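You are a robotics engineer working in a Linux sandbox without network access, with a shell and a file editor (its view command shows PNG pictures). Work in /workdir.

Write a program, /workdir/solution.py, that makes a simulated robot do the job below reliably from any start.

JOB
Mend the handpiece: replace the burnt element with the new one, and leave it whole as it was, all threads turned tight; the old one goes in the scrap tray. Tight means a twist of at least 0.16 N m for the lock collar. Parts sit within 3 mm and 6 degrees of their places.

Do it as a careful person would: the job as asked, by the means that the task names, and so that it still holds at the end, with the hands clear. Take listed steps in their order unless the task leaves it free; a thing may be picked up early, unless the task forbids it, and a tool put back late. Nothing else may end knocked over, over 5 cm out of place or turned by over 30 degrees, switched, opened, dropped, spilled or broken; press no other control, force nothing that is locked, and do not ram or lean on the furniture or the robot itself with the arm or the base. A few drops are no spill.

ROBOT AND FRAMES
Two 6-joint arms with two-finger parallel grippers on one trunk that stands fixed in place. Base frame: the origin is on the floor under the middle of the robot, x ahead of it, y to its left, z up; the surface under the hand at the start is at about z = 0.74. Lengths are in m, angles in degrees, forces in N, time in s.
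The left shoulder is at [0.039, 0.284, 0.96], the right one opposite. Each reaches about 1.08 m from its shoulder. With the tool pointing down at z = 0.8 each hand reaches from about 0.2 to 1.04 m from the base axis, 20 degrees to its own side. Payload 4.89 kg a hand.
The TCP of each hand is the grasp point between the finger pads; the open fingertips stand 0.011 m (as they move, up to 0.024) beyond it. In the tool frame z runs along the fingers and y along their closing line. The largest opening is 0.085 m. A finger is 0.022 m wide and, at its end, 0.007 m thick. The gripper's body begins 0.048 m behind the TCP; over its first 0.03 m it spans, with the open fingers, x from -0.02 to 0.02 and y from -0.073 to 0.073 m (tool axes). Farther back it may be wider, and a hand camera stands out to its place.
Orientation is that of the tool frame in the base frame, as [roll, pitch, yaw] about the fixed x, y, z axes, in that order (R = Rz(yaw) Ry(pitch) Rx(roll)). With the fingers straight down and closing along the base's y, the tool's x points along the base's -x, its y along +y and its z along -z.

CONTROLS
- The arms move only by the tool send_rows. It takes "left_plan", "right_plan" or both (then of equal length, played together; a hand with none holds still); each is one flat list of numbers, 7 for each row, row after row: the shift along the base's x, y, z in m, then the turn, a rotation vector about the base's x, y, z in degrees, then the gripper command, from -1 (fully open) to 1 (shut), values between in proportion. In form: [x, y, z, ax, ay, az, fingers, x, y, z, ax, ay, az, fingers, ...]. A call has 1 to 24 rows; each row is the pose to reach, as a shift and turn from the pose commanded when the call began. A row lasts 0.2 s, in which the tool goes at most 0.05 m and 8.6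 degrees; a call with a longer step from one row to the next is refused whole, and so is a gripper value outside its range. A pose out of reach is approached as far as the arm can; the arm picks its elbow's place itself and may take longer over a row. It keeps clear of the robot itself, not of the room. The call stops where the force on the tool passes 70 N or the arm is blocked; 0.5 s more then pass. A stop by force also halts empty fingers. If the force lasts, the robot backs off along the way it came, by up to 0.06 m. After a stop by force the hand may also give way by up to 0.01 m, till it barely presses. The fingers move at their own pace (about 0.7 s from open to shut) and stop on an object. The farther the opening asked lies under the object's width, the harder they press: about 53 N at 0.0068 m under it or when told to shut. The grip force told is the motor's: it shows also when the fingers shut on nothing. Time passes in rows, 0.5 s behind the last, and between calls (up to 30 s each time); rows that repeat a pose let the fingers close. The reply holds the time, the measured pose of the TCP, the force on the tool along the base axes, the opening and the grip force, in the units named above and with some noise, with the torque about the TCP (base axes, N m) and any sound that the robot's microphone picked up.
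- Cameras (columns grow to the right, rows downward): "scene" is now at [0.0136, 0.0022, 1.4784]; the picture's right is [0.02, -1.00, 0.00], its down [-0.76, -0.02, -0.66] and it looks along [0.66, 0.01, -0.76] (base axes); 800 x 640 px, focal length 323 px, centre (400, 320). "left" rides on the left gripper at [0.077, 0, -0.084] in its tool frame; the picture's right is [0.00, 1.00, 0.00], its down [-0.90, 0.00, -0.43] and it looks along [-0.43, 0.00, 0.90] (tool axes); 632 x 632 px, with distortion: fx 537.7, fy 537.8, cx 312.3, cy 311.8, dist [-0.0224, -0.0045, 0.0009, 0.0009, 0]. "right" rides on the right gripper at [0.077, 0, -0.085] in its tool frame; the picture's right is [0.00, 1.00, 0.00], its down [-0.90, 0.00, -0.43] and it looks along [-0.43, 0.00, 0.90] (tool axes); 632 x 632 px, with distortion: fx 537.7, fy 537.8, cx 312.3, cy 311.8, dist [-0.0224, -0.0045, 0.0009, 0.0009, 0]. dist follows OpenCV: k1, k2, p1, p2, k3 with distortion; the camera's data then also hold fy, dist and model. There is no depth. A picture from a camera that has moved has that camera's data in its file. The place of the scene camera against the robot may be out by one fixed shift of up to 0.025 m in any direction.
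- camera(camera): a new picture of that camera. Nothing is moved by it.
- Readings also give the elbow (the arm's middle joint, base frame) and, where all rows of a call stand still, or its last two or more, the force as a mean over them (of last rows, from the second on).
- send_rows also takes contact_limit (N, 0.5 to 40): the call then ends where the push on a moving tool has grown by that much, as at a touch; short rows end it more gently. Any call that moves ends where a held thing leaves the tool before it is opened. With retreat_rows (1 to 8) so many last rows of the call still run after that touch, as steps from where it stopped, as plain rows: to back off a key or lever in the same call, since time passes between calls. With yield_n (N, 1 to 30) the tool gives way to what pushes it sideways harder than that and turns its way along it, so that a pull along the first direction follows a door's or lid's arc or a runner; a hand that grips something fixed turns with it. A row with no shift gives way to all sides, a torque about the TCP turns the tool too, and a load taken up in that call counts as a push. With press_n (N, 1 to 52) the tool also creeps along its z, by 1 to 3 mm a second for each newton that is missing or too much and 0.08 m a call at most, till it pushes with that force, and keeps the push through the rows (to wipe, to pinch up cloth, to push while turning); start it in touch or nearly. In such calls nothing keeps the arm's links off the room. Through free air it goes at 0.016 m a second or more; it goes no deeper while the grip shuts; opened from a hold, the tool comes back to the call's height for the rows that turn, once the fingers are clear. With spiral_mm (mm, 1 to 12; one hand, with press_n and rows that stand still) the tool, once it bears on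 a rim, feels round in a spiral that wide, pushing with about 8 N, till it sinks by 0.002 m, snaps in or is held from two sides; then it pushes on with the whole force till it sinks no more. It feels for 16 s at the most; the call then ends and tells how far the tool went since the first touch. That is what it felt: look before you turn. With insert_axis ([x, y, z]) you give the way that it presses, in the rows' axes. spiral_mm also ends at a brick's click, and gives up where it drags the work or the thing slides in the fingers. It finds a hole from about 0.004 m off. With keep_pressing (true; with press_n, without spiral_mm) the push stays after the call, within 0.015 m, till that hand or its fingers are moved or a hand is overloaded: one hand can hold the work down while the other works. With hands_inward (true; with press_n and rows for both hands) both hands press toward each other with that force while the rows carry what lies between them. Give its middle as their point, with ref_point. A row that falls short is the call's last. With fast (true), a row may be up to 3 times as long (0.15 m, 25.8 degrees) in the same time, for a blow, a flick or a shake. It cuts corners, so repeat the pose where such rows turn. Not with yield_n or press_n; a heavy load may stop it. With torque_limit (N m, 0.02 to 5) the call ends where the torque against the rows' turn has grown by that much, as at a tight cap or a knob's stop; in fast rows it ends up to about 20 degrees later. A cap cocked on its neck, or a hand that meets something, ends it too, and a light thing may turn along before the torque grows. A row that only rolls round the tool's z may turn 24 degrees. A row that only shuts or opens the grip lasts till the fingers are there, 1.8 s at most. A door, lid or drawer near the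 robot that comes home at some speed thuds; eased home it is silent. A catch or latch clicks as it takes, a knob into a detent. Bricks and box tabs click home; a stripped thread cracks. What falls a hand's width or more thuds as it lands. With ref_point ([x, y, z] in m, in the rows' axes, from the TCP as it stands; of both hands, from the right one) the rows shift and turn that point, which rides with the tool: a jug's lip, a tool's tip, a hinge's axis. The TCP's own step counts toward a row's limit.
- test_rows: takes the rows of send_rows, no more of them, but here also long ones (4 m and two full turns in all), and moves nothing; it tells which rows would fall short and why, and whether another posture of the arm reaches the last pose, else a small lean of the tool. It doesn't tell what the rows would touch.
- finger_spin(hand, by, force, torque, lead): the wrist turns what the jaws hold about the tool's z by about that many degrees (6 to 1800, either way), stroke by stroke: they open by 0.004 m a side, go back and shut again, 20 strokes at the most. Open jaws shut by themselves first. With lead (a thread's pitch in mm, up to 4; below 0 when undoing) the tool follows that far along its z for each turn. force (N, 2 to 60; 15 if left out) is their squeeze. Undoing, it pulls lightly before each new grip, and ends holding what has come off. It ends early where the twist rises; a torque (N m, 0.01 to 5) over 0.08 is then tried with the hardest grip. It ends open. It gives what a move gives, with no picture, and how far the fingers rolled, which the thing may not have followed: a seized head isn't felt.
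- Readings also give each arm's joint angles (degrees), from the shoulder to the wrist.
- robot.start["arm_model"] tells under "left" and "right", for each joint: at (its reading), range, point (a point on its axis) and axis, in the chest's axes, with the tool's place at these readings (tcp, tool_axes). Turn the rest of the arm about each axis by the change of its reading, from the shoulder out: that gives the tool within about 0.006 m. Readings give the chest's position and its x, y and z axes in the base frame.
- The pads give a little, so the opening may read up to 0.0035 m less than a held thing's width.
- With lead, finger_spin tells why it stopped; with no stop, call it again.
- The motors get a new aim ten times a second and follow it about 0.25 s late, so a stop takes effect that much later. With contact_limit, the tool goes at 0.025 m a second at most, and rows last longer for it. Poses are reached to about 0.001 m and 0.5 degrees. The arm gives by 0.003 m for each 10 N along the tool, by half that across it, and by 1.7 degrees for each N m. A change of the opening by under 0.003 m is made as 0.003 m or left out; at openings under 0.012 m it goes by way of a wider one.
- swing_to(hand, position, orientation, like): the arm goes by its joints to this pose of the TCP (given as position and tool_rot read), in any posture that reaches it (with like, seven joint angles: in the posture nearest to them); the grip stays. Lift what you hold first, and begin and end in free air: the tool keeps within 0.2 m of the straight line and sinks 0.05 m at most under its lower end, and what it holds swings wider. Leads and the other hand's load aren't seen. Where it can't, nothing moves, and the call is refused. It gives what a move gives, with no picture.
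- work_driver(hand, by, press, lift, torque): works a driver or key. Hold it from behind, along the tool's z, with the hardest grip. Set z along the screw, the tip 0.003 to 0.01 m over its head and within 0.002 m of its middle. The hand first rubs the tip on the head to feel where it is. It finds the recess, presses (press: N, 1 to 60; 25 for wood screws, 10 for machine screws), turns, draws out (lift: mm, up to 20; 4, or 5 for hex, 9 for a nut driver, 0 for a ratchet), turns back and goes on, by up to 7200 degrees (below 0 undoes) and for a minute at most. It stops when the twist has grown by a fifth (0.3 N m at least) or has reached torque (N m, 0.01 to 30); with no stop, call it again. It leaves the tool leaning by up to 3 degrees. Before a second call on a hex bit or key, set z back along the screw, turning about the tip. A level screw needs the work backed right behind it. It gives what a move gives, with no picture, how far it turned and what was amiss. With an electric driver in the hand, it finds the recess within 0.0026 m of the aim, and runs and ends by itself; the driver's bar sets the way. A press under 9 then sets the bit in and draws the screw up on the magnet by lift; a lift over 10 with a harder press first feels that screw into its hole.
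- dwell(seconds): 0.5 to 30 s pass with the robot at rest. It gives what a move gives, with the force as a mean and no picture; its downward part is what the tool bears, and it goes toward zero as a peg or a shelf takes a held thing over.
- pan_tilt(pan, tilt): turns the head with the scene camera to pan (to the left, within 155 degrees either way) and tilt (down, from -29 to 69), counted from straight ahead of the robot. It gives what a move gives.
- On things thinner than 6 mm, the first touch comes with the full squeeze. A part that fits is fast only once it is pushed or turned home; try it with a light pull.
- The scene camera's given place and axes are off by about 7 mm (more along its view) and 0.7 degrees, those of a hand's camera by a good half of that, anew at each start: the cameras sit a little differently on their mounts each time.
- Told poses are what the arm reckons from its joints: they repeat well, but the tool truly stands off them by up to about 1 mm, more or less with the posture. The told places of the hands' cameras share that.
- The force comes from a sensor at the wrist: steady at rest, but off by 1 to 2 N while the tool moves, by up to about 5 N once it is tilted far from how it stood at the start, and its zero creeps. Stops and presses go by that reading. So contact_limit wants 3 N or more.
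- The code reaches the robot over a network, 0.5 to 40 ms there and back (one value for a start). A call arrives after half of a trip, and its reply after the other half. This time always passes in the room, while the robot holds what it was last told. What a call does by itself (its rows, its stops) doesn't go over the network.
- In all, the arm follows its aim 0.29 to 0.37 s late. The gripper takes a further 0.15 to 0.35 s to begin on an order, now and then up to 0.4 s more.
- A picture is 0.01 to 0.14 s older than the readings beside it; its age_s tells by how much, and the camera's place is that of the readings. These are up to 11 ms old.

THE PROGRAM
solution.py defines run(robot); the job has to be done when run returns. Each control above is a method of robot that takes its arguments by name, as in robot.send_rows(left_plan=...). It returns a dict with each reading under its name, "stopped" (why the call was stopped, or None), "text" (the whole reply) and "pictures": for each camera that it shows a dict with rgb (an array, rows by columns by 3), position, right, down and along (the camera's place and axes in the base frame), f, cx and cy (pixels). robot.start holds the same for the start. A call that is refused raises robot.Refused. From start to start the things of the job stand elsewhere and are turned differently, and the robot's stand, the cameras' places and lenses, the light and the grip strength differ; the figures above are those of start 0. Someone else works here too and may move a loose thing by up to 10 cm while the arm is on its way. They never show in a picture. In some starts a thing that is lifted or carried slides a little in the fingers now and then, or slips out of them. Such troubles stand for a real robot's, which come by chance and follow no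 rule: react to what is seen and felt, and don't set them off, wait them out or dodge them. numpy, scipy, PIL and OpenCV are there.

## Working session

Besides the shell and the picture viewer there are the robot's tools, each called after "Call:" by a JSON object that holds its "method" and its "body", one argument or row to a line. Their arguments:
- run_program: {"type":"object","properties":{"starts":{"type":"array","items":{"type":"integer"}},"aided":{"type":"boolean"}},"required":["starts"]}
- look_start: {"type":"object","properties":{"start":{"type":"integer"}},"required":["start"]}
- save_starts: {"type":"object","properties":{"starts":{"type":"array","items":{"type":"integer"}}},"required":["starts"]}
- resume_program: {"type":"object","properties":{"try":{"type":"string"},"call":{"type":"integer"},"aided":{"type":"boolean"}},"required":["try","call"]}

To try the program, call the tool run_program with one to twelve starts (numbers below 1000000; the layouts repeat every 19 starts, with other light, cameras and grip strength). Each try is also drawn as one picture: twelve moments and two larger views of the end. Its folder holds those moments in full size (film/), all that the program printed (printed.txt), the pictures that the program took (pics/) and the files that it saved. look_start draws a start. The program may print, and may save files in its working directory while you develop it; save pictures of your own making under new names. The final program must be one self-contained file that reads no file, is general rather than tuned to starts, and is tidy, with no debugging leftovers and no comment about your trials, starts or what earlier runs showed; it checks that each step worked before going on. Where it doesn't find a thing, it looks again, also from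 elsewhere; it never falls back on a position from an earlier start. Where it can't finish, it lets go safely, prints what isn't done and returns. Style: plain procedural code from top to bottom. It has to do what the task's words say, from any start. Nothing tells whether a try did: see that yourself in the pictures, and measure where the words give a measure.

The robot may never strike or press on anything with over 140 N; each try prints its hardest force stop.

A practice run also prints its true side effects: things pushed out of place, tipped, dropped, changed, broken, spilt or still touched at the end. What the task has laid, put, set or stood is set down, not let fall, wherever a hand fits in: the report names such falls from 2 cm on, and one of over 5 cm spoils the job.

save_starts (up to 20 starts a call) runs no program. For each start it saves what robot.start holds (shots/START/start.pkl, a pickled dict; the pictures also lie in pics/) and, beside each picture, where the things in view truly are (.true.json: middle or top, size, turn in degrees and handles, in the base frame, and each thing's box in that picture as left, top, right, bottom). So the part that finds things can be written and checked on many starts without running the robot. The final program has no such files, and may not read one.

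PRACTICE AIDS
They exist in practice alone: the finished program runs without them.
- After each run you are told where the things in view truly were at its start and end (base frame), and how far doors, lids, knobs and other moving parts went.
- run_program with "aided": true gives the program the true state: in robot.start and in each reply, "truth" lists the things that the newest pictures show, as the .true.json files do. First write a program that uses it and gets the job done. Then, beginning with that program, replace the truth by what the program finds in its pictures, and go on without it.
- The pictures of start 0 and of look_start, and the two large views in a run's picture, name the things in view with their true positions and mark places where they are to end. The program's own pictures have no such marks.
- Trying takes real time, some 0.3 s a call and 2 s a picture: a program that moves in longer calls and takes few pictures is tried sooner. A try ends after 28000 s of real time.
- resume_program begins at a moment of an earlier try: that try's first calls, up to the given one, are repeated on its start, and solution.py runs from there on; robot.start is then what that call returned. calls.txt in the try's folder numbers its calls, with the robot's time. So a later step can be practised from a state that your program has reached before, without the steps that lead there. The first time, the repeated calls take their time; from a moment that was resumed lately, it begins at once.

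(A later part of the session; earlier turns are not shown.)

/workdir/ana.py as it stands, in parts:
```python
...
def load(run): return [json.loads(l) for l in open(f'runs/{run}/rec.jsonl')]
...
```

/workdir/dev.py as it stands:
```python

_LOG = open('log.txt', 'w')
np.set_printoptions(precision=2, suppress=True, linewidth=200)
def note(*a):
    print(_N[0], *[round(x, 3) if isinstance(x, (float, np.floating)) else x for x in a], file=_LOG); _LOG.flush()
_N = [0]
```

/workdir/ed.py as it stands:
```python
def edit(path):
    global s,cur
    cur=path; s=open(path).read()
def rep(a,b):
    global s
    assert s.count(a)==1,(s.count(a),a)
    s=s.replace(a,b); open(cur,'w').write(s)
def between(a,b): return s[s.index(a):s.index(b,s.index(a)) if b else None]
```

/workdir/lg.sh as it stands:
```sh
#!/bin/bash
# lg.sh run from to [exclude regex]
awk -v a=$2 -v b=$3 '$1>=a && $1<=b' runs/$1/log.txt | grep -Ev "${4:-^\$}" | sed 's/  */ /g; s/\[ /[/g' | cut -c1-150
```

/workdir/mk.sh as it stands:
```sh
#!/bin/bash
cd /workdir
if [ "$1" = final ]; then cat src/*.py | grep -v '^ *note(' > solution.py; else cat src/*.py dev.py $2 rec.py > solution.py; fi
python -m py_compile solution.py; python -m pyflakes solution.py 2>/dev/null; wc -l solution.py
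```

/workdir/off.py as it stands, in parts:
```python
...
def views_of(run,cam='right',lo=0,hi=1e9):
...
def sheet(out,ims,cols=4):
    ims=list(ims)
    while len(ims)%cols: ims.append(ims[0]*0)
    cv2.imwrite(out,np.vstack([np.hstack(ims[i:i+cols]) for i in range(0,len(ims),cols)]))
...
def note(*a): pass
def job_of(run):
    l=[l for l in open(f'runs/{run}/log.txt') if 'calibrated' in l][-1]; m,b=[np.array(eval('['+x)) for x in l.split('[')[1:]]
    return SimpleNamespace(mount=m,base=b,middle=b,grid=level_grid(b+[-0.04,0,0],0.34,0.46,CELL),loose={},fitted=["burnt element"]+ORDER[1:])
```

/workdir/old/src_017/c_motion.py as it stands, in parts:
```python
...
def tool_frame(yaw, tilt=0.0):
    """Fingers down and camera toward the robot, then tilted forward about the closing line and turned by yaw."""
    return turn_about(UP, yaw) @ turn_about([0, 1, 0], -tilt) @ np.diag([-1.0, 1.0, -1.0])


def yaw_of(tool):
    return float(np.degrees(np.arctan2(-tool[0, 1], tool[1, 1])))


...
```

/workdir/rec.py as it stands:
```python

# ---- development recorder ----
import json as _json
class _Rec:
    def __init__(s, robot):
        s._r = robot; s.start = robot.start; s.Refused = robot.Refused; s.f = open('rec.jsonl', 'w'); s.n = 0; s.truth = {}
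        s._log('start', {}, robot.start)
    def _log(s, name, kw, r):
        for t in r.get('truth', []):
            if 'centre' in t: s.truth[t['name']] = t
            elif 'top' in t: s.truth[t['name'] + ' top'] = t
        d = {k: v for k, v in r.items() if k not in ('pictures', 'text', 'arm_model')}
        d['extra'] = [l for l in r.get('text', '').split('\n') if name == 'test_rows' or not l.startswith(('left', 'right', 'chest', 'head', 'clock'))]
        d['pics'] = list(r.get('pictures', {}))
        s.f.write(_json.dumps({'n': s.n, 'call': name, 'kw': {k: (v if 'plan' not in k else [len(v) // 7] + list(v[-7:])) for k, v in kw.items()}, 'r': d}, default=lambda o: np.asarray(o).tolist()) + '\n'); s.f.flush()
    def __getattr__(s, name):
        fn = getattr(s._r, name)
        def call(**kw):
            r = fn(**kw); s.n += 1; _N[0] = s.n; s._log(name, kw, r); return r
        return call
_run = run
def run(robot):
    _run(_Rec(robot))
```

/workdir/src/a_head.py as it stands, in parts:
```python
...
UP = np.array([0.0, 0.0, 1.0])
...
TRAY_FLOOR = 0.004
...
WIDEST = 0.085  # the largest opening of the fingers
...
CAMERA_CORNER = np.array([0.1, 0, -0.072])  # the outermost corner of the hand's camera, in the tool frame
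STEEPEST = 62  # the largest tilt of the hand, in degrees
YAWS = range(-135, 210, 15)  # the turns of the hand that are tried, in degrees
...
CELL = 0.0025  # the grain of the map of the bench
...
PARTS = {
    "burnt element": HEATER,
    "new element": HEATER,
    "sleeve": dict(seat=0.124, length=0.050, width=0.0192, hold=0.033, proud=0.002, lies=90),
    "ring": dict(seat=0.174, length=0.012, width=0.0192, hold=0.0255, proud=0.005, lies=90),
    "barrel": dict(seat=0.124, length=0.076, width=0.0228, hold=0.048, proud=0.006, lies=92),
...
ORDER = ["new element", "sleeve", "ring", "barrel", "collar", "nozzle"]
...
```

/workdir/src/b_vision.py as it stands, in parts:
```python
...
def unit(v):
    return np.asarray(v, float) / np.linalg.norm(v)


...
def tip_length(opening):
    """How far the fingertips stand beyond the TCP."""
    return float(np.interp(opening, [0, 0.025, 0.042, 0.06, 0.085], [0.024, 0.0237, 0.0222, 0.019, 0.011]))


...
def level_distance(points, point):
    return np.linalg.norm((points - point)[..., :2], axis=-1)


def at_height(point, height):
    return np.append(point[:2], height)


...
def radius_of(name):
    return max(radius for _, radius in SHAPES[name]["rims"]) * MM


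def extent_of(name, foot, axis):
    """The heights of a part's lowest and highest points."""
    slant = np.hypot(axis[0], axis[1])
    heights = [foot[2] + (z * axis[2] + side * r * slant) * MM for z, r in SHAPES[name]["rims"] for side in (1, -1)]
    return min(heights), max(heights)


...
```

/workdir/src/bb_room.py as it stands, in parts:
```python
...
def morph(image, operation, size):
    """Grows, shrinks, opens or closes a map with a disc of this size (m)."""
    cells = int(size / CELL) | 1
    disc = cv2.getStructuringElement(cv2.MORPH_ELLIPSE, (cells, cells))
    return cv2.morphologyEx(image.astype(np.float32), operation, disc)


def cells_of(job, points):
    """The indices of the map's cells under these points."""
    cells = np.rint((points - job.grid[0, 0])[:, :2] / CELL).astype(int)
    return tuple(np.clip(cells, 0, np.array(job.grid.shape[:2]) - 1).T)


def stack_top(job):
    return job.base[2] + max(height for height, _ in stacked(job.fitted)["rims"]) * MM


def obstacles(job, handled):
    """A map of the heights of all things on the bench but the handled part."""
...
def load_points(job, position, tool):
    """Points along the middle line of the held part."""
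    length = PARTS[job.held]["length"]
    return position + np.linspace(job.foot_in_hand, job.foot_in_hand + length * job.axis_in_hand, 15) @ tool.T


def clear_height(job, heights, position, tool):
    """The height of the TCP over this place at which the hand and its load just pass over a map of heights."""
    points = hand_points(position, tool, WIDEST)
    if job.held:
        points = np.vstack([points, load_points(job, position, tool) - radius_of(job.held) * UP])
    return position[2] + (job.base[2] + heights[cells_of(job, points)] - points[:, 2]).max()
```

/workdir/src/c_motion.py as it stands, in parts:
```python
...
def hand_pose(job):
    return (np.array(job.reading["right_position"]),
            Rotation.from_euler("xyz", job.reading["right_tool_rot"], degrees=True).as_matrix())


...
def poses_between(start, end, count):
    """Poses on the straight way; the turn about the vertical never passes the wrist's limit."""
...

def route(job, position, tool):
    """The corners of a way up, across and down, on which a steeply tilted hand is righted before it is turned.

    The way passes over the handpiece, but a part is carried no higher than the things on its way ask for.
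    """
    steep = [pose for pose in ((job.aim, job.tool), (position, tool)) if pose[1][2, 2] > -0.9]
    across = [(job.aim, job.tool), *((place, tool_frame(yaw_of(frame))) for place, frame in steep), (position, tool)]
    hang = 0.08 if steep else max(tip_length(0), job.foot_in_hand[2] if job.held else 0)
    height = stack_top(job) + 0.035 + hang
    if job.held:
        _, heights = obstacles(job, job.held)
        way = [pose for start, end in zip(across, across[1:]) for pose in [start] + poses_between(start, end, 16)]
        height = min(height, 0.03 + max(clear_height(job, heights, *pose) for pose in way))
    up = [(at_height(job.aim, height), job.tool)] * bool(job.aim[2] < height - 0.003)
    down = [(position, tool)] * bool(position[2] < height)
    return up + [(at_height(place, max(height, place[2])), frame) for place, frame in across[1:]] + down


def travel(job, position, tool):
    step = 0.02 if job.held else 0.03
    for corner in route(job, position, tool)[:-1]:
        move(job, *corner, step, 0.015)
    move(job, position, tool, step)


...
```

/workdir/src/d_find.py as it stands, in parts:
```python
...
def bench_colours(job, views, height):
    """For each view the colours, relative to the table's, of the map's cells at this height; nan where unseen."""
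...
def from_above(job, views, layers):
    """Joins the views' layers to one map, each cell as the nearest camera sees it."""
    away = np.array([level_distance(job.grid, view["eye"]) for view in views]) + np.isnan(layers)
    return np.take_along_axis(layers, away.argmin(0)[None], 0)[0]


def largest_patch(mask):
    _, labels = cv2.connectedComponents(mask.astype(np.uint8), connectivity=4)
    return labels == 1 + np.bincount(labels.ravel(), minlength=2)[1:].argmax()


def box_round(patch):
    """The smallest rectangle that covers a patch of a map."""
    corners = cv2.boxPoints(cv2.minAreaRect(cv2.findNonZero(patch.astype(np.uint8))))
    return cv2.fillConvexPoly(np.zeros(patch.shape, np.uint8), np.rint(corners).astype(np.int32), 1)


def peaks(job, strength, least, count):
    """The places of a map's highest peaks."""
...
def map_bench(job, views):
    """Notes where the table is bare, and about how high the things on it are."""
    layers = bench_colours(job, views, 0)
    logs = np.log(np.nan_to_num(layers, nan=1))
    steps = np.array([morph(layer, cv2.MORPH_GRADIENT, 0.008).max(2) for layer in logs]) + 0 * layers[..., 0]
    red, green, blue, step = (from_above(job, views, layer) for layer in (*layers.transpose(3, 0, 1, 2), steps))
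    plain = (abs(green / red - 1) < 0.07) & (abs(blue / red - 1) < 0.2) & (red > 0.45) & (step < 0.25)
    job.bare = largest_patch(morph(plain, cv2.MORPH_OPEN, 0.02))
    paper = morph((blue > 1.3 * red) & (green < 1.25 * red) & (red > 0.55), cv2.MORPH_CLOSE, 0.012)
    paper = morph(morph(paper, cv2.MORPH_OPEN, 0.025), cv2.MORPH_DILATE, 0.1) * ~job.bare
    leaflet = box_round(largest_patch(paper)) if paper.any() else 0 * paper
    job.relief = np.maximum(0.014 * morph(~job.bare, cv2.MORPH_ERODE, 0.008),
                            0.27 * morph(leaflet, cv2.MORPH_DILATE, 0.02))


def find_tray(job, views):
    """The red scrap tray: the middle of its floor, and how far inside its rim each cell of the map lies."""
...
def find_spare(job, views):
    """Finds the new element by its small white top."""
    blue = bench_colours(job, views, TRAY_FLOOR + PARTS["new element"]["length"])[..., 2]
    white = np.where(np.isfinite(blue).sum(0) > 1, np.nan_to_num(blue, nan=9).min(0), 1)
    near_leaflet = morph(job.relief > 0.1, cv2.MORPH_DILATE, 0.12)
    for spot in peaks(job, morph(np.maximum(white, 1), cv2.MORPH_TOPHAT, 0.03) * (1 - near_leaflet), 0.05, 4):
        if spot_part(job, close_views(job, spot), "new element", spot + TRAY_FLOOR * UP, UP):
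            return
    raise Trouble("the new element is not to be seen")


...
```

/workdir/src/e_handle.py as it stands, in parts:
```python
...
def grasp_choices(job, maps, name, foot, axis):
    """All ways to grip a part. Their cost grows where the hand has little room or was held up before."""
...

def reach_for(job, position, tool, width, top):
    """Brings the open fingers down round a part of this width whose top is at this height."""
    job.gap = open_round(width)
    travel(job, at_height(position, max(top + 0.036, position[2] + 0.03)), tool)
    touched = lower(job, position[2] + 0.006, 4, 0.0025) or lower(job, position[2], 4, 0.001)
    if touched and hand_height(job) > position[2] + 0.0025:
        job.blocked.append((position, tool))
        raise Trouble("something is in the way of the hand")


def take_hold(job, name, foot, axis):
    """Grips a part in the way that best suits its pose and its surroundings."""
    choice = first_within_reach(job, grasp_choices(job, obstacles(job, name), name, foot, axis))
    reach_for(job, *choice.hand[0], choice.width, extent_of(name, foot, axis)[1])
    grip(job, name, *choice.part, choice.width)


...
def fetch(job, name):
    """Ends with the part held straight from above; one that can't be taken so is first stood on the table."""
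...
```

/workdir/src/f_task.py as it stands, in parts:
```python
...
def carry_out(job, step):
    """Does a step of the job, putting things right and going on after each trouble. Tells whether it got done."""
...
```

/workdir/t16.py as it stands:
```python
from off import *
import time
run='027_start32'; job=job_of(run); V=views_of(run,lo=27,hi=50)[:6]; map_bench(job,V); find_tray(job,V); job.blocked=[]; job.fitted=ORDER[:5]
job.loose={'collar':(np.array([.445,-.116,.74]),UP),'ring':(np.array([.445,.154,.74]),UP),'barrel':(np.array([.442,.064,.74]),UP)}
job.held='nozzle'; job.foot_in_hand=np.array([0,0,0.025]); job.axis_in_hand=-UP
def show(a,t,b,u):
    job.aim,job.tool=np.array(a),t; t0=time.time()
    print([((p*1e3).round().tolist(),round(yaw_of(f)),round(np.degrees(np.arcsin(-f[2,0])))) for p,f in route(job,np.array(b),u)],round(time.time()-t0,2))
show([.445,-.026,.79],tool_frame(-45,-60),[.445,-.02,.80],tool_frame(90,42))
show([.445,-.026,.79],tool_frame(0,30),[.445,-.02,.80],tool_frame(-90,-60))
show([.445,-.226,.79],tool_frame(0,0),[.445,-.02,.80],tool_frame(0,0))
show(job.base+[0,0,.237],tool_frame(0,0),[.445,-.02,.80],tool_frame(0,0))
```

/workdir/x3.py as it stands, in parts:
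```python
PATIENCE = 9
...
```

```bash
cd /workdir && python - <<'E'
from ed import *
edit('src/c_motion.py')
rep(between('def route(job','def travel(job'),'''def is_steep(tool):
    return tool[2, 2] > -0.9


def safe_height(job, start, end):
    """How high the hand goes between two poses: over the handpiece, but tilted or loaded no higher than need be."""
    if not (job.held or is_steep(start[1]) or is_steep(end[1])):
        return stack_top(job) + tip_length(0) + HEADROOM
    _, heights = obstacles(job, job.held)
    return max(clear_height(job, heights, *pose) for pose in [start] + poses_between(start, end, 16)) + HEADROOM


def route(job, position, tool):
    """The corners of a way up, across and down, on which a steeply tilted hand is righted before it is turned."""
    start, end = (job.aim, job.tool), (position, tool)
    across = [start, *((place, tool_frame(yaw_of(frame))) for place, frame in (start, end) if is_steep(frame)), end]
    legs = [safe_height(job, *leg) for leg in zip(across, across[1:])]
    heights = np.maximum(legs[:1] + legs, legs + legs[-1:])
    corners = [(at_height(place, max(height, place[2])), frame) for (place, frame), height in zip(across, heights)]
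    return corners[int(job.aim[2] > heights[0] - 0.003):] + [end] * bool(position[2] < heights[-1] - 0.003)


''')
edit('src/a_head.py')
rep('''STEEPEST = 62''','''HEADROOM = 0.035  # how far over the things on the bench the hand and its load travel
STEEPEST = 62''')
edit('src/bb_room.py')
rep('''        points = np.vstack([points, load_points(job, position, tool) - radius_of(job.held) * UP])
''','''        belly = radius_of(job.held) * np.linalg.norm((tool @ job.axis_in_hand)[:2])
        points = np.vstack([points, load_points(job, position, tool) - belly * UP])
''')
edit('src/d_find.py')
rep('''    leaflet = box_round(largest_patch(paper)) if paper.any() else 0 * paper
    job.relief = np.maximum(0.014 * morph(~job.bare, cv2.MORPH_ERODE, 0.008),
                            0.27 * morph(leaflet, cv2.MORPH_DILATE, 0.02))
''','''    leaflet = morph(box_round(largest_patch(paper)), cv2.MORPH_DILATE, 0.01) if paper.any() else 0 * paper
    leaning_back = np.minimum(0.27, 4 * CELL * np.cumsum(leaflet, 0))
    job.relief = np.maximum(0.014 * morph(~job.bare, cv2.MORPH_ERODE, 0.008), leaflet * leaning_back)
''')
rep('morph(job.relief > 0.1, cv2.MORPH_DILATE, 0.12)','morph(job.relief > 0.015, cv2.MORPH_DILATE, 0.135)')
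E
python - <<'E'
import json,glob
for l in open('/workdir/runs/037_start3/rec.jsonl'):
    c=json.loads(l)
    t=[t for t in c['r'].get('truth',[]) if 'leaflet' in t['name']]
    if t: print(t[0]); break
E
cat > t17.py <<'E'
from off import *
import time
run='037_start3'; job=job_of(run); V=views_of(run,lo=37,hi=58)[:6]; map_bench(job,V); find_tray(job,V); job.blocked=[]; job.fitted=[]
l=[l for l in open(f'runs/{run}/log.txt') if 'spot new' in l][-1]; print(l)
foot,axis=[np.array(x.split(']')[0].split(),float) for x in l.split('[')[1:]]; foot=foot/1e3; axis=unit(axis)
job.held=None
ch=sorted(grasp_choices(job,obstacles(job,'new element'),'new element',foot,axis),key=lambda c:c.cost)
for c in ch[:8]:
    p,t=c.hand[0]; print(round(c.cost,1),p*1e3,round(yaw_of(t)),round(np.degrees(np.arcsin(-t[2,0]))),c.width)
i,j=cells_of(job,(foot+axis*0.035)[None]); print((job.relief[i[0]-8:i[0]+12,j[0]]*1e3).round())
E
python t17.py; python t16.py
```

```text
{'name': 'handpiece leaflet', 'centre': [0.902, -0.248, 0.873], 'size': [0.42, 0.193, 0.265], 'yaw': -80.0, 'tilt': 0, 'foot_top_z': [0.74, 1.005]}
755 spot new element 0.658 [ 791.96 -223.05  746.98] [-0.15  0.99 -0.03]

553.7 [ 779.8  -189.53  755.96] 9 0 0.07040583833037811
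611.5 [ 778.94 -137.53  761.24] 99 -60 0.0132
622.4 [ 780.21 -145.97  764.42] 99 -45 0.0132
623.4 [ 780.21 -145.97  764.42] -81 45 0.0132
626.3 [ 778.94 -137.53  761.24] -81 60 0.0132
630.6 [ 781.29 -153.13  765.93] -81 30 0.0132
639.1 [ 781.29 -153.13  765.93] 99 -30 0.0132
657.9 [ 782.27 -159.54  765.66] -81 15 0.0132
[ 20.  30.  40.  50.  60.  70.  80.  90. 100. 110. 120. 130. 140. 150. 160. 170. 180. 190. 200. 210.]
[([445.0, -26.0, 803.0], -45, -60), ([445.0, -26.0, 842.0], -45, 0), ([445.0, -20.0, 842.0], 90, 0), ([445.0, -20.0, 807.0], 90, 42), ([445.0, -20.0, 800.0], 90, 42)] 0.17
[([445.0, -26.0, 849.0], 0, 30), ([445.0, -26.0, 849.0], 0, 0), ([445.0, -20.0, 842.0], -90, 0), ([445.0, -20.0, 803.0], -90, -60)] 0.17
[([445.0, -226.0, 842.0], 0, 0), ([445.0, -20.0, 842.0], 0, 0), ([445.0, -20.0, 800.0], 0, 0)] 0.05
[([614.0, -26.0, 1000.0], 0, 0), ([445.0, -20.0, 1000.0], 0, 0), ([445.0, -20.0, 800.0], 0, 0)] 0.06
```

```bash
cd /workdir && cat > t18.py <<'E'
from off import *
import sys
ims=[]
for run in sys.argv[1:]:
    job=job_of(run); V=views_of(run,lo=37,hi=60)[:6]; map_bench(job,V)
    layers=bench_colours(job,V,0); rgb=np.stack([from_above(job,V,l) for l in layers.transpose(3,0,1,2)],-1)
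    im=np.clip(np.nan_to_num(rgb)*130,0,255).astype(np.uint8)[:,:,::-1].copy()
    for m,c in ((job.relief>0.015,(0,0,255)),(job.relief>0.001,(0,255,0))):
        cv2.drawContours(im,cv2.findContours(m.astype(np.uint8),cv2.RETR_LIST,cv2.CHAIN_APPROX_NONE)[0],-1,c,1)
    ims.append(im[::-1,::-1])
sheet('v/a.png',ims,3)
E
python t18.py 037_start3 037_start35 037_start43 037_start45 037_start46 037_start28 037_start40 037_start42 037_start44
```

```text
(no output)
```

View /workdir/v/a.png

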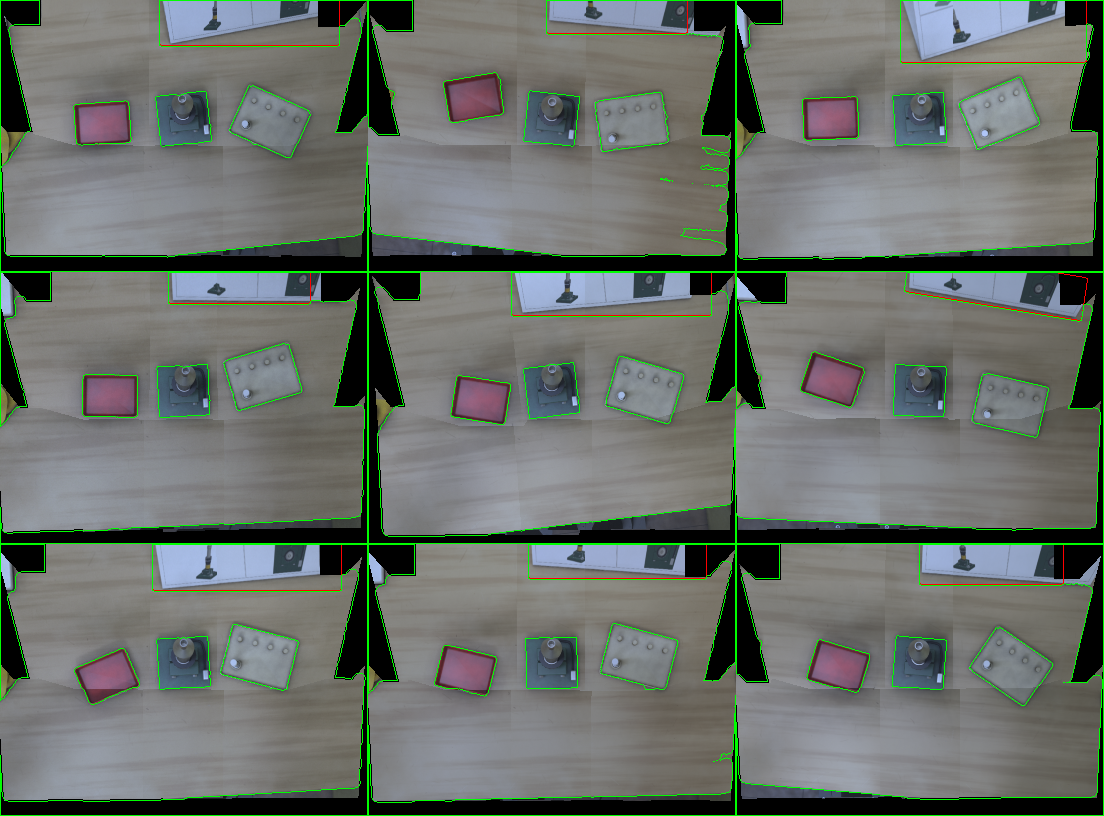

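```bash
cd /workdir && python - <<'E'
from ed import *
edit('src/d_find.py')
rep('''    paper = morph(morph(paper, cv2.MORPH_OPEN, 0.025), cv2.MORPH_DILATE, 0.1) * ~job.bare
    leaflet = morph(box_round(largest_patch(paper)), cv2.MORPH_DILATE, 0.01) if paper.any() else 0 * paper
    leaning_back = np.minimum(0.27, 4 * CELL * np.cumsum(leaflet, 0))
    job.relief = np.maximum(0.014 * morph(~job.bare, cv2.MORPH_ERODE, 0.008), leaflet * leaning_back)
''','''    things = morph(~job.bare, cv2.MORPH_ERODE, 0.008)
    leaflet = largest_patch(morph(morph(paper, cv2.MORPH_OPEN, 0.025), cv2.MORPH_DILATE, 0.1) * things)
    leaning_back = np.minimum(0.27, 4 * CELL * np.cumsum(leaflet, 0))
    job.relief = np.maximum(0.014 * things, leaflet * leaning_back)
''')
rep('morph(job.relief > 0.015, cv2.MORPH_DILATE, 0.135)','morph(job.relief > 0.015, cv2.MORPH_DILATE, 0.15)')
edit('src/e_handle.py')
rep('''def reach_for(job, position, tool, width, top):
    """Brings the open fingers down round a part of this width whose top is at this height."""
''','''def reach_for(job, position, tool, width, top, slack=0.0025):
    """Brings the open fingers down round a part of this width whose top is at this height, to within some slack."""
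''')
rep('position[2] + 0.0025:','position[2] + slack:')
rep('''    reach_for(job, *choice.hand[0], choice.width, extent_of(name, foot, axis)[1])
''','''    by_its_sides = choice.width == PARTS[name]["width"]
    reach_for(job, *choice.hand[0], choice.width, extent_of(name, foot, axis)[1], 0.0025 if by_its_sides else 0.007)
''')
E
python t17.py; cat > t19.py <<'E'
from off import *
import sys
for run in sorted(glob.glob('runs/03[367]_*'))+sorted(glob.glob('runs/02[679]_*')):
    run=run[5:]
    try: job=job_of(run)
    except Exception: continue
    n=int([l for l in open(f'runs/{run}/log.txt') if 'calibrated' in l][-1].split()[0])
    V=views_of(run,lo=n,hi=n+25)[:6]; map_bench(job,V)
    blue = bench_colours(job, V, TRAY_FLOOR + PARTS["new element"]["length"])[..., 2]
    white = np.where(np.isfinite(blue).sum(0) > 1, np.nan_to_num(blue, nan=9).min(0), 1)
    near_leaflet = morph(job.relief > 0.015, cv2.MORPH_DILATE, 0.15)
    P=peaks(job, morph(np.maximum(white, 1), cv2.MORPH_TOPHAT, 0.03) * (1 - near_leaflet), 0.05, 4)
    T=[v['truth']['new element']['centre'] for v in V if 'new element' in v['truth']]
    print(run,[int(level_distance(p,np.array(T[0]))*1e3) for p in P], int((job.relief>0.015).sum()),end=' | ')
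E
python t19.py
```

```text
755 spot new element 0.658 [ 791.96 -223.05  746.98] [-0.15  0.99 -0.03]

66.3 [ 779.8  -189.53  755.96] 9 0 0.07040583833037811
145.7 [ 786.72 -188.48  755.96] 9 0 0.07040583833037811
261.8 [ 793.64 -187.43  755.96] 9 0 0.07040583833037811
363.3 [ 788.9  -203.31  765.66] -81 -15 0.0132
365.7 [ 788.9  -203.31  765.66] 99 15 0.0132
369.1 [ 786.41 -186.84  765.66] -81 -15 0.0132
371.4 [ 788.13 -198.16  763.63] 99 0 0.0132
371.7 [ 786.41 -186.84  765.66] 99 15 0.0132
[ 0.  0.  0.  0.  0.  0.  0.  0.  0.  0.  0. 14. 20. 30. 40. 50. 60. 70. 80. 90.]
033_start106 [0, 401, 343, 345] 7888 | 033_start107 [1, 393, 375] 2692 | 033_start110 [1, 55, 89, 369] 6414 | 033_start21 [2, 71, 97, 52] 5218 | 033_start28 [1, 424] 4955 | 033_start3 [1, 449, 369, 420] 5123 | 033_start35 [0, 365] 3423 | 036_start39 [0, 459, 402, 372] 7049 | 037_start28 [1] 4838 | 037_start3 [1, 449, 369, 424] 5090 | 037_start35 [1, 367] 3384 | 037_start40 [2, 69, 56, 95] 6533 | 037_start41 [0, 55, 73, 42] 3011 | 037_start42 [1, 59, 50, 376] 4527 | 037_start43 [0, 87, 58, 36] 6404 | 037_start44 [2, 405, 326] 4537 | 037_start45 [1, 441, 462, 347] 3803 | 037_start46 [2, 34, 64, 440] 6125 | 026_start21 [2, 70, 100, 55] 6510 | 026_start24 [1, 361, 88, 425] 5643 | 026_start27 [1, 53, 370, 42] 6412 | 026_start28 [1, 424] 4887 | 026_start29 [0, 338, 351, 68] 6603 | 026_start30 [3, 85, 104, 405] 7439 | 026_start31 [1, 379, 397] 5357 | 026_start32 [1, 90, 65, 48] 6225 | 027_start28 [1, 424] 4769 | 027_start32 [1, 90, 65, 50] 6218 | 027_start33 [1, 324, 355] 6687 | 027_start34 [3, 438, 369, 393] 6403 | 027_start35 [0, 367] 2829 | 027_start36 [0, 345, 310, 477] 4592 | 027_start37 [1, 367] 4866 | 027_start38 [0, 407, 355, 273] 7441 | 029_start106 [2, 401, 345, 341] 7932 | 029_start107 [1, 396, 377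] 2555 | 029_start110 [1, 55, 87, 371] 6394 | 
```

```bash
cd /workdir && cat x4.py | head -50; grep -E 'calibrated' runs/037_start3/log.txt | cut -c1-400; ./lg.sh 037_start3 480 526 'peak|follow|found'
```

```text
def run(robot):
    job = SimpleNamespace(robot=robot, reading=robot.start, gap=0.053, held=None, open_fits=0)
    job.aim, job.tool = hand_pose(job)
    def show():
        r = job.reading; t = robot.truth.get('steel barrel', {}); print(r['right_position'][2], r['right_force'], r.get('heard'), t.get('centre'), t.get('tilt'))
    robot.camera(camera='right')
    lower(job, 0.888, 3, 0.0008); show()
    for i in range(7):
        nudge(job, -0.0025); show()
        if upward_force(job) > 38: break
    nudge(job, 0.9 - job.aim[2]); show()
37 calibrated [-0.0033005561241528855, -0.0020409980274229034, 0.0019876787291809726, -0.007325849167875499, -0.0010946080200778944, 0.004678867985173447] [0.5815140213301013, -0.09143712604076469, 0.7399]
495 tray [566.51 108.56 743.9 ] 0.011
495 spot burnt element 0.812 [557.87 74.44 749.79] [0.25 0.97 -0.03]
495 spot sleeve 0.85 [570.32 223.44 747.05] [-0.8 -0.6 -0.01]
495 spot ring 0.782 [411.3 -238.62 739.57] [0. 0. 1.]
495 spot barrel 0.962 [411.93 10.7 739.83] [0. 0. 1.]
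495 spot collar 0.741 [414.7 -146.88 739.16] [0. 0. 1.]
495 spot nozzle 0.79 [411.12 -79.31 739.41] [0. 0. 1.]
505 STOCK new element missing [] true [204.49 -96.56 7.1 ] 91 believed [203.65 -97.24 5.24] 92
525 spot new element 0.724 [790.24 -223.24 746.85] [-0.15 0.99 -0.03]
526 choice 1144.422 [(-82, 60)] 0
```

```bash
cd /workdir && df -h . | tail -1 && cat > mkjob.py <<'E'
# mkjob.py run call nfitted checked open_fits lost -> job.pkl   (job state rebuilt from the log)
from off import *
import sys,pickle,re
run,call=sys.argv[1],int(sys.argv[2]); job=job_of(run)
log=[l for l in open(f'runs/{run}/log.txt') if l.split()[0].isdigit() and int(l.split()[0])<=call]
n=int([l for l in log if 'calibrated' in l][-1].split()[0])
V=views_of(run,lo=n,hi=n+25)[:6]; map_bench(job,V); find_tray(job,V)
m=int([l for l in log if ' tray ' in l][-1].split()[0]); ref=None
for l in log:
    g=re.match(r'(\d+) spot (.*?) ([\d.]+) \[(.*?)\] \[(.*?)\]',l)
    if g and float(g[3])>0.38: job.loose[g[2]]=(np.array(g[4].split(),float)/1e3,unit(np.array(g[5].split(),float)))
job.reference=(views_of(run,lo=m-30,hi=m)[-6:],list(job.loose.items()))
job.fitted=ORDER[:int(sys.argv[3])]; job.checked=int(sys.argv[4]); job.open_fits=int(sys.argv[5]); job.lost=sys.argv[6] if len(sys.argv)>6 else None
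for k in job.fitted: job.loose.pop(k,None)
job.held=None; job.blocked=[]; job.regripped=set(); job.troubles=0; job.gap=WIDEST
pickle.dump(job,open('/workdir/job.pkl','wb')); print(list(job.loose))
E
python mkjob.py 037_start3 525 0 0 2
cat > x5.py <<'E'

def run(robot):
    import pickle
    job = pickle.load(open('/workdir/job.pkl', 'rb')); job.robot, job.reading = robot, robot.start
    job.aim, job.tool = hand_pose(job); job.troubles = PATIENCE - 4
    note("calibrated", job.mount.tolist(), job.base.tolist())
    print(carry_out(job, lambda job: fetch(job, ORDER[job.checked])))
E
./mk.sh dev x5.py; sed -n 503,508p runs/037_start3/calls.txt | cut -c1-100
```

```text
/dev/vda        252G  7.0G   75G   9% /
['new element', 'nozzle', 'ring', 'barrel', 'collar', 'sleeve', 'burnt element']
1530 solution.py
503 752.9 s test_rows
504 756.5 s send_rows
505 756.5 s camera
506 761.4 s test_rows
507 764.6 s send_rows
508 765.7 s send_rows
```

Call:
{"method": "resume_program", "body": {
  "try": "037_start3",
  "call": 504,
  "aided": true
}}

```text
start 3: the program ran to its end; ended at 912 s after 89 calls; force stops 0; side effects: heater new is still touched; picture: runs/038_start3/film.png
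truly, at the start (base frame, m): steel barrel middle [0.582, -0.091, 0.902], turned -84.0 degrees; new element middle [0.567, -0.248, 0.779], turned -114.0 degrees; lock collar middle [0.582, -0.091, 0.865], turned -84.0 degrees; air nozzle middle [0.582, -0.091, 0.948], turned -84.0 degrees; scrap tray top [0.57, 0.11, 0.744], turned -86.0 degrees; scrap tray middle [0.57, 0.11, 0.754], turned -86.0 degrees; clamped handle middle [0.582, -0.091, 0.802], turned -84.0 degrees; spares tray middle [0.576, -0.307, 0.75], turned -114.0 degrees
truly, at the end (base frame, m): mica sleeve middle [0.551, 0.209, 0.75], turned -53.0 degrees; guide ring middle [0.412, -0.238, 0.746], turned -86.0 degrees; steel barrel middle [0.413, 0.011, 0.778], turned -86.0 degrees; new element middle [0.412, 0.101, 0.805], turned -64.0 degrees; lock collar middle [0.416, -0.146, 0.749], turned 43.0 degrees; air nozzle middle [0.412, -0.079, 0.76], turned -81.0 degrees; burnt element middle [0.567, 0.109, 0.752], turned -15.0 degrees; scrap tray top [0.57, 0.11, 0.744], turned -86.0 degrees; scrap tray middle [0.57, 0.11, 0.754], turned -86.0 degrees; clamped handle middle [0.582, -0.091, 0.802], turned -84.0 degrees; screen cloth middle [0.535, 0.407, 0.761], its own corners [[0.637, 0.426, 0.746], [0.596, 0.441, 0.741], [0.443, 0.465, 0.741], [0.56, 0.306, 0.747]], 24% lying open; spares tray middle [0.576, -0.307, 0.75], turned -114.0 degrees
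True
```

```bash
cd /workdir
cp -r src old/src_039 && ./mk.sh final && awk 'length>120' solution.py | wc -l; grep -c 'note(' solution.py; grep -n 'open(' solution.py; python - <<'E'
import ast
t=ast.parse(open('/workdir/solution.py').read())
defs=[n.name for n in t.body if isinstance(n,(ast.FunctionDef,ast.ClassDef))]+[x.id for n in t.body if isinstance(n,ast.Assign) for tt in n.targets for x in ast.walk(tt) if isinstance(x,ast.Name)]
used={n.id for n in ast.walk(t) if isinstance(n,ast.Name) and isinstance(n.ctx,ast.Load)}
print('unused',[d for d in defs if d not in used])
for f in t.body:
    if isinstance(f,ast.FunctionDef):
        st={n.id for n in ast.walk(f) if isinstance(n,ast.Name) and isinstance(n.ctx,ast.Store)}|{a.arg for a in f.args.args}; ld={n.id for n in ast.walk(f) if isinstance(n,ast.Name) and isinstance(n.ctx,ast.Load)}
        if st-ld-{'_'}: print(f.name,st-ld-{'_'})
E
```

```text
1474 solution.py
0
0
unused ['run']
```

Call:
{"method": "run_program", "body": {
  "starts": [200,201,202,203,204,205,206,207,208,209,210,211]
}}

```text
start 200: the program ran to its end; ended at 1306 s after 737 calls; force stops 0; side effects: none; picture: runs/039_start200/film.png
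truly, at the start (base frame, m): steel barrel middle [0.576, -0.148, 0.902], turned -95.0 degrees; new element middle [0.52, -0.273, 0.779], turned -94.0 degrees; lock collar middle [0.576, -0.148, 0.865], turned -95.0 degrees; air nozzle middle [0.576, -0.148, 0.948], turned -95.0 degrees; scrap tray top [0.616, 0.013, 0.744], turned -116.0 degrees; spares tray middle [0.548, -0.326, 0.75], turned -94.0 degrees; clamped handle middle [0.576, -0.148, 0.802], turned -95.0 degrees
truly, at the end (base frame, m): steel barrel middle [0.576, -0.148, 0.902], turned -95.0 degrees; lock collar middle [0.576, -0.148, 0.865], turned 31.0 degrees; air nozzle middle [0.576, -0.147, 0.948], turned -95.0 degrees; burnt element middle [0.615, 0.013, 0.752], turned -46.0 degrees; scrap tray top [0.616, 0.013, 0.744], turned -116.0 degrees; clamped handle middle [0.576, -0.148, 0.802], turned -95.0 degrees; spares tray middle [0.548, -0.326, 0.75], turned -94.0 degrees
The handpiece is mended.

start 201: the program ran to its end; ended at 1406 s after 767 calls; force stops 0; side effects: none; picture: runs/039_start201/film.png
truly, at the start (base frame, m): steel barrel middle [0.537, -0.101, 0.902], turned -92.0 degrees; new element middle [0.5, -0.227, 0.779], turned -86.0 degrees; lock collar middle [0.537, -0.101, 0.865], turned -92.0 degrees; air nozzle middle [0.537, -0.101, 0.948], turned -92.0 degrees; scrap tray top [0.518, 0.102, 0.744], turned -106.0 degrees; clamped handle middle [0.537, -0.101, 0.802], turned -92.0 degrees; spares tray middle [0.535, -0.275, 0.75], turned -86.0 degrees
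truly, at the end (base frame, m): steel barrel middle [0.537, -0.101, 0.902], turned -105.0 degrees; new element middle [0.537, -0.101, 0.889], turned -86.0 degrees; lock collar middle [0.537, -0.101, 0.865], turned 36.0 degrees; air nozzle middle [0.537, -0.101, 0.948], turned -92.0 degrees; burnt element middle [0.515, 0.103, 0.752], turned -31.0 degrees; scrap tray top [0.518, 0.102, 0.744], turned -106.0 degrees; clamped handle middle [0.537, -0.101, 0.802], turned -92.0 degrees; spares tray middle [0.535, -0.275, 0.75], turned -86.0 degrees
Trouble: the barrel is not in the fingers.
The handpiece is mended.

start 202: the program ran to its end; ended at 1270 s after 738 calls; force stops 0; side effects: none; picture: runs/039_start202/film.png
truly, at the start (base frame, m): steel barrel middle [0.555, -0.097, 0.902], turned -94.0 degrees; new element middle [0.507, -0.274, 0.779], turned -64.0 degrees; lock collar middle [0.555, -0.097, 0.865], turned -94.0 degrees; air nozzle middle [0.555, -0.097, 0.948], turned -94.0 degrees; scrap tray top [0.556, 0.105, 0.744], turned -112.0 degrees
truly, at the end (base frame, m): steel barrel middle [0.555, -0.097, 0.902], turned -94.0 degrees; lock collar middle [0.555, -0.097, 0.865], turned 33.0 degrees; air nozzle middle [0.555, -0.096, 0.948], turned -94.0 degrees; burnt element middle [0.556, 0.104, 0.752], turned -45.0 degrees; scrap tray top [0.556, 0.105, 0.744], turned -112.0 degrees; clamped handle middle [0.555, -0.097, 0.802], turned -94.0 degrees; spares tray middle [0.557, -0.305, 0.75], turned -64.0 degrees
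The handpiece is mended.

start 203: the program ran to its end; ended at 1395 s after 740 calls; force stops 0; side effects: none; picture: runs/039_start203/film.png
truly, at the start (base frame, m): steel barrel middle [0.614, -0.027, 0.902], turned -85.0 degrees; new element middle [0.579, -0.18, 0.779], turned -84.0 degrees; lock collar middle [0.614, -0.027, 0.865], turned -85.0 degrees; air nozzle middle [0.614, -0.027, 0.948], turned -85.0 degrees; scrap tray top [0.604, 0.145, 0.744], turned -75.0 degrees; spares tray middle [0.616, -0.226, 0.75], turned -84.0 degrees
truly, at the end (base frame, m): steel barrel middle [0.614, -0.027, 0.902], turned -85.0 degrees; lock collar middle [0.614, -0.027, 0.865], turned 47.0 degrees; air nozzle middle [0.615, -0.027, 0.948], turned -84.0 degrees; burnt element middle [0.601, 0.143, 0.752], turned -149.0 degrees; scrap tray top [0.604, 0.145, 0.744], turned -75.0 degrees; clamped handle middle [0.614, -0.027, 0.802], turned -85.0 degrees; spares tray middle [0.616, -0.226, 0.75], turned -84.0 degrees
The handpiece is mended.

start 204: the program ran to its end; ended at 1371 s after 809 calls; force stops 0; side effects: none; picture: runs/039_start204/film.png
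truly, at the start (base frame, m): steel barrel middle [0.57, -0.052, 0.902], turned -95.0 degrees; new element middle [0.513, -0.207, 0.779], turned -92.0 degrees; lock collar middle [0.57, -0.052, 0.865], turned -95.0 degrees; air nozzle middle [0.57, -0.052, 0.948], turned -95.0 degrees; scrap tray top [0.57, 0.147, 0.744], turned -99.0 degrees; scrap tray middle [0.57, 0.147, 0.754], turned -99.0 degrees
truly, at the end (base frame, m): steel barrel middle [0.57, -0.051, 0.902], turned -97.0 degrees; lock collar middle [0.57, -0.052, 0.865], turned 26.0 degrees; air nozzle middle [0.57, -0.051, 0.948], turned -96.0 degrees; burnt element middle [0.571, 0.147, 0.752], turned -29.0 degrees; scrap tray top [0.57, 0.147, 0.744], turned -99.0 degrees; clamped handle middle [0.57, -0.052, 0.802], turned -95.0 degrees; spares tray middle [0.543, -0.258, 0.75], turned -92.0 degrees
Trouble: the nozzle is not in the fingers.
The handpiece is mended.

start 205: the program ran to its end; ended at 1698 s after 984 calls; force stops 0; side effects: none; picture: runs/039_start205/film.png
truly, at the start (base frame, m): steel barrel middle [0.552, -0.099, 0.902], turned -92.0 degrees; new element middle [0.47, -0.291, 0.779], turned -71.0 degrees; lock collar middle [0.552, -0.099, 0.865], turned -92.0 degrees; air nozzle middle [0.552, -0.099, 0.948], turned -92.0 degrees; scrap tray top [0.541, 0.068, 0.744], turned -119.0 degrees; scrap tray middle [0.541, 0.068, 0.754], turned -119.0 degrees; clamped handle middle [0.552, -0.099, 0.802], turned -92.0 degrees; spares tray middle [0.517, -0.328, 0.75], turned -71.0 degrees; screen cloth middle [0.579, 0.4, 0.761], its own corners [[0.682, 0.404, 0.746], [0.644, 0.425, 0.741], [0.496, 0.471, 0.741], [0.589, 0.296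, 0.747]], 24% lying open
truly, at the end (base frame, m): steel barrel middle [0.553, -0.099, 0.902], turned -92.0 degrees; lock collar middle [0.552, -0.1, 0.865], turned 36.0 degrees; air nozzle middle [0.553, -0.099, 0.948], turned -92.0 degrees; burnt element middle [0.541, 0.066, 0.752], turned -16.0 degrees; scrap tray top [0.541, 0.068, 0.744], turned -119.0 degrees; clamped handle middle [0.552, -0.1, 0.802], turned -92.0 degrees; spares tray middle [0.517, -0.328, 0.75], turned -71.0 degrees
Trouble: the ring is not at its height.
Trouble: the ring is not in the fingers.
The handpiece is mended.

start 206: the program ran to its end; ended at 1331 s after 744 calls; force stops 0; side effects: none; picture: runs/039_start206/film.png
truly, at the start (base frame, m): steel barrel middle [0.572, -0.112, 0.902], turned -97.0 degrees; new element middle [0.525, -0.266, 0.779], turned -82.0 degrees; lock collar middle [0.572, -0.112, 0.865], turned -97.0 degrees; air nozzle middle [0.572, -0.112, 0.948], turned -97.0 degrees; scrap tray top [0.62, 0.081, 0.744], turned -80.0 degrees
truly, at the end (base frame, m): steel barrel middle [0.572, -0.112, 0.902], turned -97.0 degrees; lock collar middle [0.572, -0.112, 0.865], turned 30.0 degrees; air nozzle middle [0.572, -0.112, 0.948], turned -97.0 degrees; burnt element middle [0.625, 0.081, 0.751], turned -179.0 degrees; scrap tray top [0.62, 0.081, 0.744], turned -80.0 degrees; clamped handle middle [0.572, -0.112, 0.802], turned -97.0 degrees; spares tray middle [0.564, -0.311, 0.75], turned -82.0 degrees
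The handpiece is mended.

start 207: the program ran to its end; ended at 1643 s after 934 calls; force stops 0; side effects: none; picture: runs/039_start207/film.png
truly, at the start (base frame, m): steel barrel middle [0.606, 0.008, 0.902], turned -87.0 degrees; new element middle [0.559, -0.144, 0.779], turned -88.0 degrees; lock collar middle [0.606, 0.008, 0.865], turned -87.0 degrees; air nozzle middle [0.606, 0.008, 0.948], turned -87.0 degrees; scrap tray top [0.598, 0.182, 0.744], turned -83.0 degrees
truly, at the end (base frame, m): steel barrel middle [0.605, 0.008, 0.902], turned -85.0 degrees; lock collar middle [0.606, 0.008, 0.865], turned 39.0 degrees; air nozzle middle [0.606, 0.008, 0.949], turned -78.0 degrees; burnt element middle [0.596, 0.182, 0.752], turned -149.0 degrees; scrap tray top [0.598, 0.182, 0.744], turned -83.0 degrees; clamped handle middle [0.606, 0.008, 0.802], turned -87.0 degrees; spares tray middle [0.593, -0.193, 0.75], turned -88.0 degrees
Trouble: the sleeve is not in the fingers.
Trouble: the ring is not in the fingers.
The handpiece is mended.

start 208: the program ran to its end; ended at 1376 s after 746 calls; force stops 0; side effects: none; picture: runs/039_start208/film.png
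truly, at the start (base frame, m): steel barrel middle [0.62, -0.067, 0.902], turned -92.0 degrees; new element middle [0.594, -0.213, 0.779], turned -71.0 degrees; lock collar middle [0.62, -0.067, 0.865], turned -92.0 degrees; air nozzle middle [0.62, -0.067, 0.948], turned -92.0 degrees; scrap tray top [0.623, 0.133, 0.744], turned -109.0 degrees
truly, at the end (base frame, m): steel barrel middle [0.621, -0.067, 0.902], turned -103.0 degrees; new element middle [0.62, -0.067, 0.889], turned -77.0 degrees; lock collar middle [0.62, -0.067, 0.865], turned 37.0 degrees; air nozzle middle [0.621, -0.067, 0.948], turned -99.0 degrees; burnt element middle [0.621, 0.135, 0.752], turned 0.0 degrees; scrap tray top [0.623, 0.134, 0.744], turned -109.0 degrees; clamped handle middle [0.62, -0.067, 0.802], turned -93.0 degrees; spares tray middle [0.64, -0.25, 0.75], turned -71.0 degrees
The handpiece is mended.

start 209: the program ran to its end; ended at 1302 s after 755 calls; force stops 0; side effects: none; picture: runs/039_start209/film.png
truly, at the start (base frame, m): steel barrel middle [0.588, -0.088, 0.902], turned -94.0 degrees; new element middle [0.546, -0.228, 0.779], turned -92.0 degrees; lock collar middle [0.588, -0.088, 0.865], turned -94.0 degrees; air nozzle middle [0.588, -0.088, 0.948], turned -94.0 degrees; scrap tray top [0.578, 0.107, 0.744], turned -91.0 degrees; spares tray middle [0.576, -0.279, 0.75], turned -92.0 degrees; clamped handle middle [0.588, -0.088, 0.802], turned -94.0 degrees
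truly, at the end (base frame, m): steel barrel middle [0.588, -0.088, 0.902], turned -94.0 degrees; lock collar middle [0.588, -0.088, 0.865], turned 34.0 degrees; air nozzle middle [0.588, -0.088, 0.948], turned -95.0 degrees; burnt element middle [0.578, 0.109, 0.752], turned -15.0 degrees; scrap tray top [0.579, 0.107, 0.744], turned -91.0 degrees; clamped handle middle [0.588, -0.088, 0.802], turned -94.0 degrees; spares tray middle [0.576, -0.279, 0.75], turned -92.0 degrees
The handpiece is mended.

start 210: the program ran to its end; ended at 1439 s after 773 calls; force stops 0; side effects: none; picture: runs/039_start210/film.png
truly, at the start (base frame, m): steel barrel middle [0.552, -0.119, 0.902], turned -91.0 degrees; new element middle [0.515, -0.264, 0.779], turned -110.0 degrees; lock collar middle [0.552, -0.119, 0.865], turned -91.0 degrees; air nozzle middle [0.552, -0.119, 0.948], turned -91.0 degrees; scrap tray top [0.538, 0.085, 0.744], turned -118.0 degrees; handpiece leaflet middle [0.845, -0.344, 0.873], turned -102.0 degrees; spares tray middle [0.528, -0.322, 0.75], turned -110.0 degrees; clamped handle middle [0.552, -0.119, 0.802], turned -91.0 degrees
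truly, at the end (base frame, m): steel barrel middle [0.552, -0.119, 0.902], turned -104.0 degrees; lock collar middle [0.552, -0.119, 0.865], turned 35.0 degrees; air nozzle middle [0.552, -0.119, 0.948], turned -91.0 degrees; burnt element middle [0.541, 0.084, 0.752], turned -45.0 degrees; scrap tray top [0.538, 0.085, 0.744], turned -118.0 degrees; clamped handle middle [0.552, -0.119, 0.802], turned -91.0 degrees; spares tray middle [0.528, -0.322, 0.75], turned -110.0 degrees
Trouble: the barrel is not in the fingers.
The handpiece is mended.

start 211: the program ran to its end; ended at 1336 s after 738 calls; force stops 0; side effects: none; picture: runs/039_start211/film.png
truly, at the start (base frame, m): steel barrel middle [0.569, -0.097, 0.902], turned -87.0 degrees; new element middle [0.565, -0.231, 0.779], turned -105.0 degrees; lock collar middle [0.569, -0.097, 0.865], turned -87.0 degrees; air nozzle middle [0.569, -0.097, 0.948], turned -87.0 degrees; scrap tray top [0.534, 0.094, 0.744], turned -67.0 degrees
truly, at the end (base frame, m): steel barrel middle [0.57, -0.097, 0.902], turned -86.0 degrees; new element middle [0.569, -0.097, 0.889], turned -105.0 degrees; lock collar middle [0.569, -0.097, 0.865], turned 39.0 degrees; air nozzle middle [0.57, -0.096, 0.948], turned -87.0 degrees; burnt element middle [0.533, 0.095, 0.752], turned -134.0 degrees; scrap tray top [0.534, 0.094, 0.744], turned -67.0 degrees; clamped handle middle [0.569, -0.097, 0.802], turned -87.0 degrees; spares tray middle [0.583, -0.287, 0.75], turned -105.0 degrees
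The handpiece is mended.
```

```bash
cd /workdir && cp solution.py old/solution_039.py && cat src/*.py | grep -v '^ *note(' | diff - solution.py && ls runs/039_start205 && ls runs/039_start205/pics | head -8 && ls runs/039_start205/pics/*.png | wc -l && head -3 runs/039_start205/calls.txt
```

```text
calls.txt
film
film.png
pics
printed.txt
solution.py
000_left.json
000_left.png
000_right.json
000_right.png
000_scene.json
000_scene.png
003_scene.json
003_scene.png
125
1 2.9 s send_rows
2 4.0 s pan_tilt
3 4.0 s camera
```

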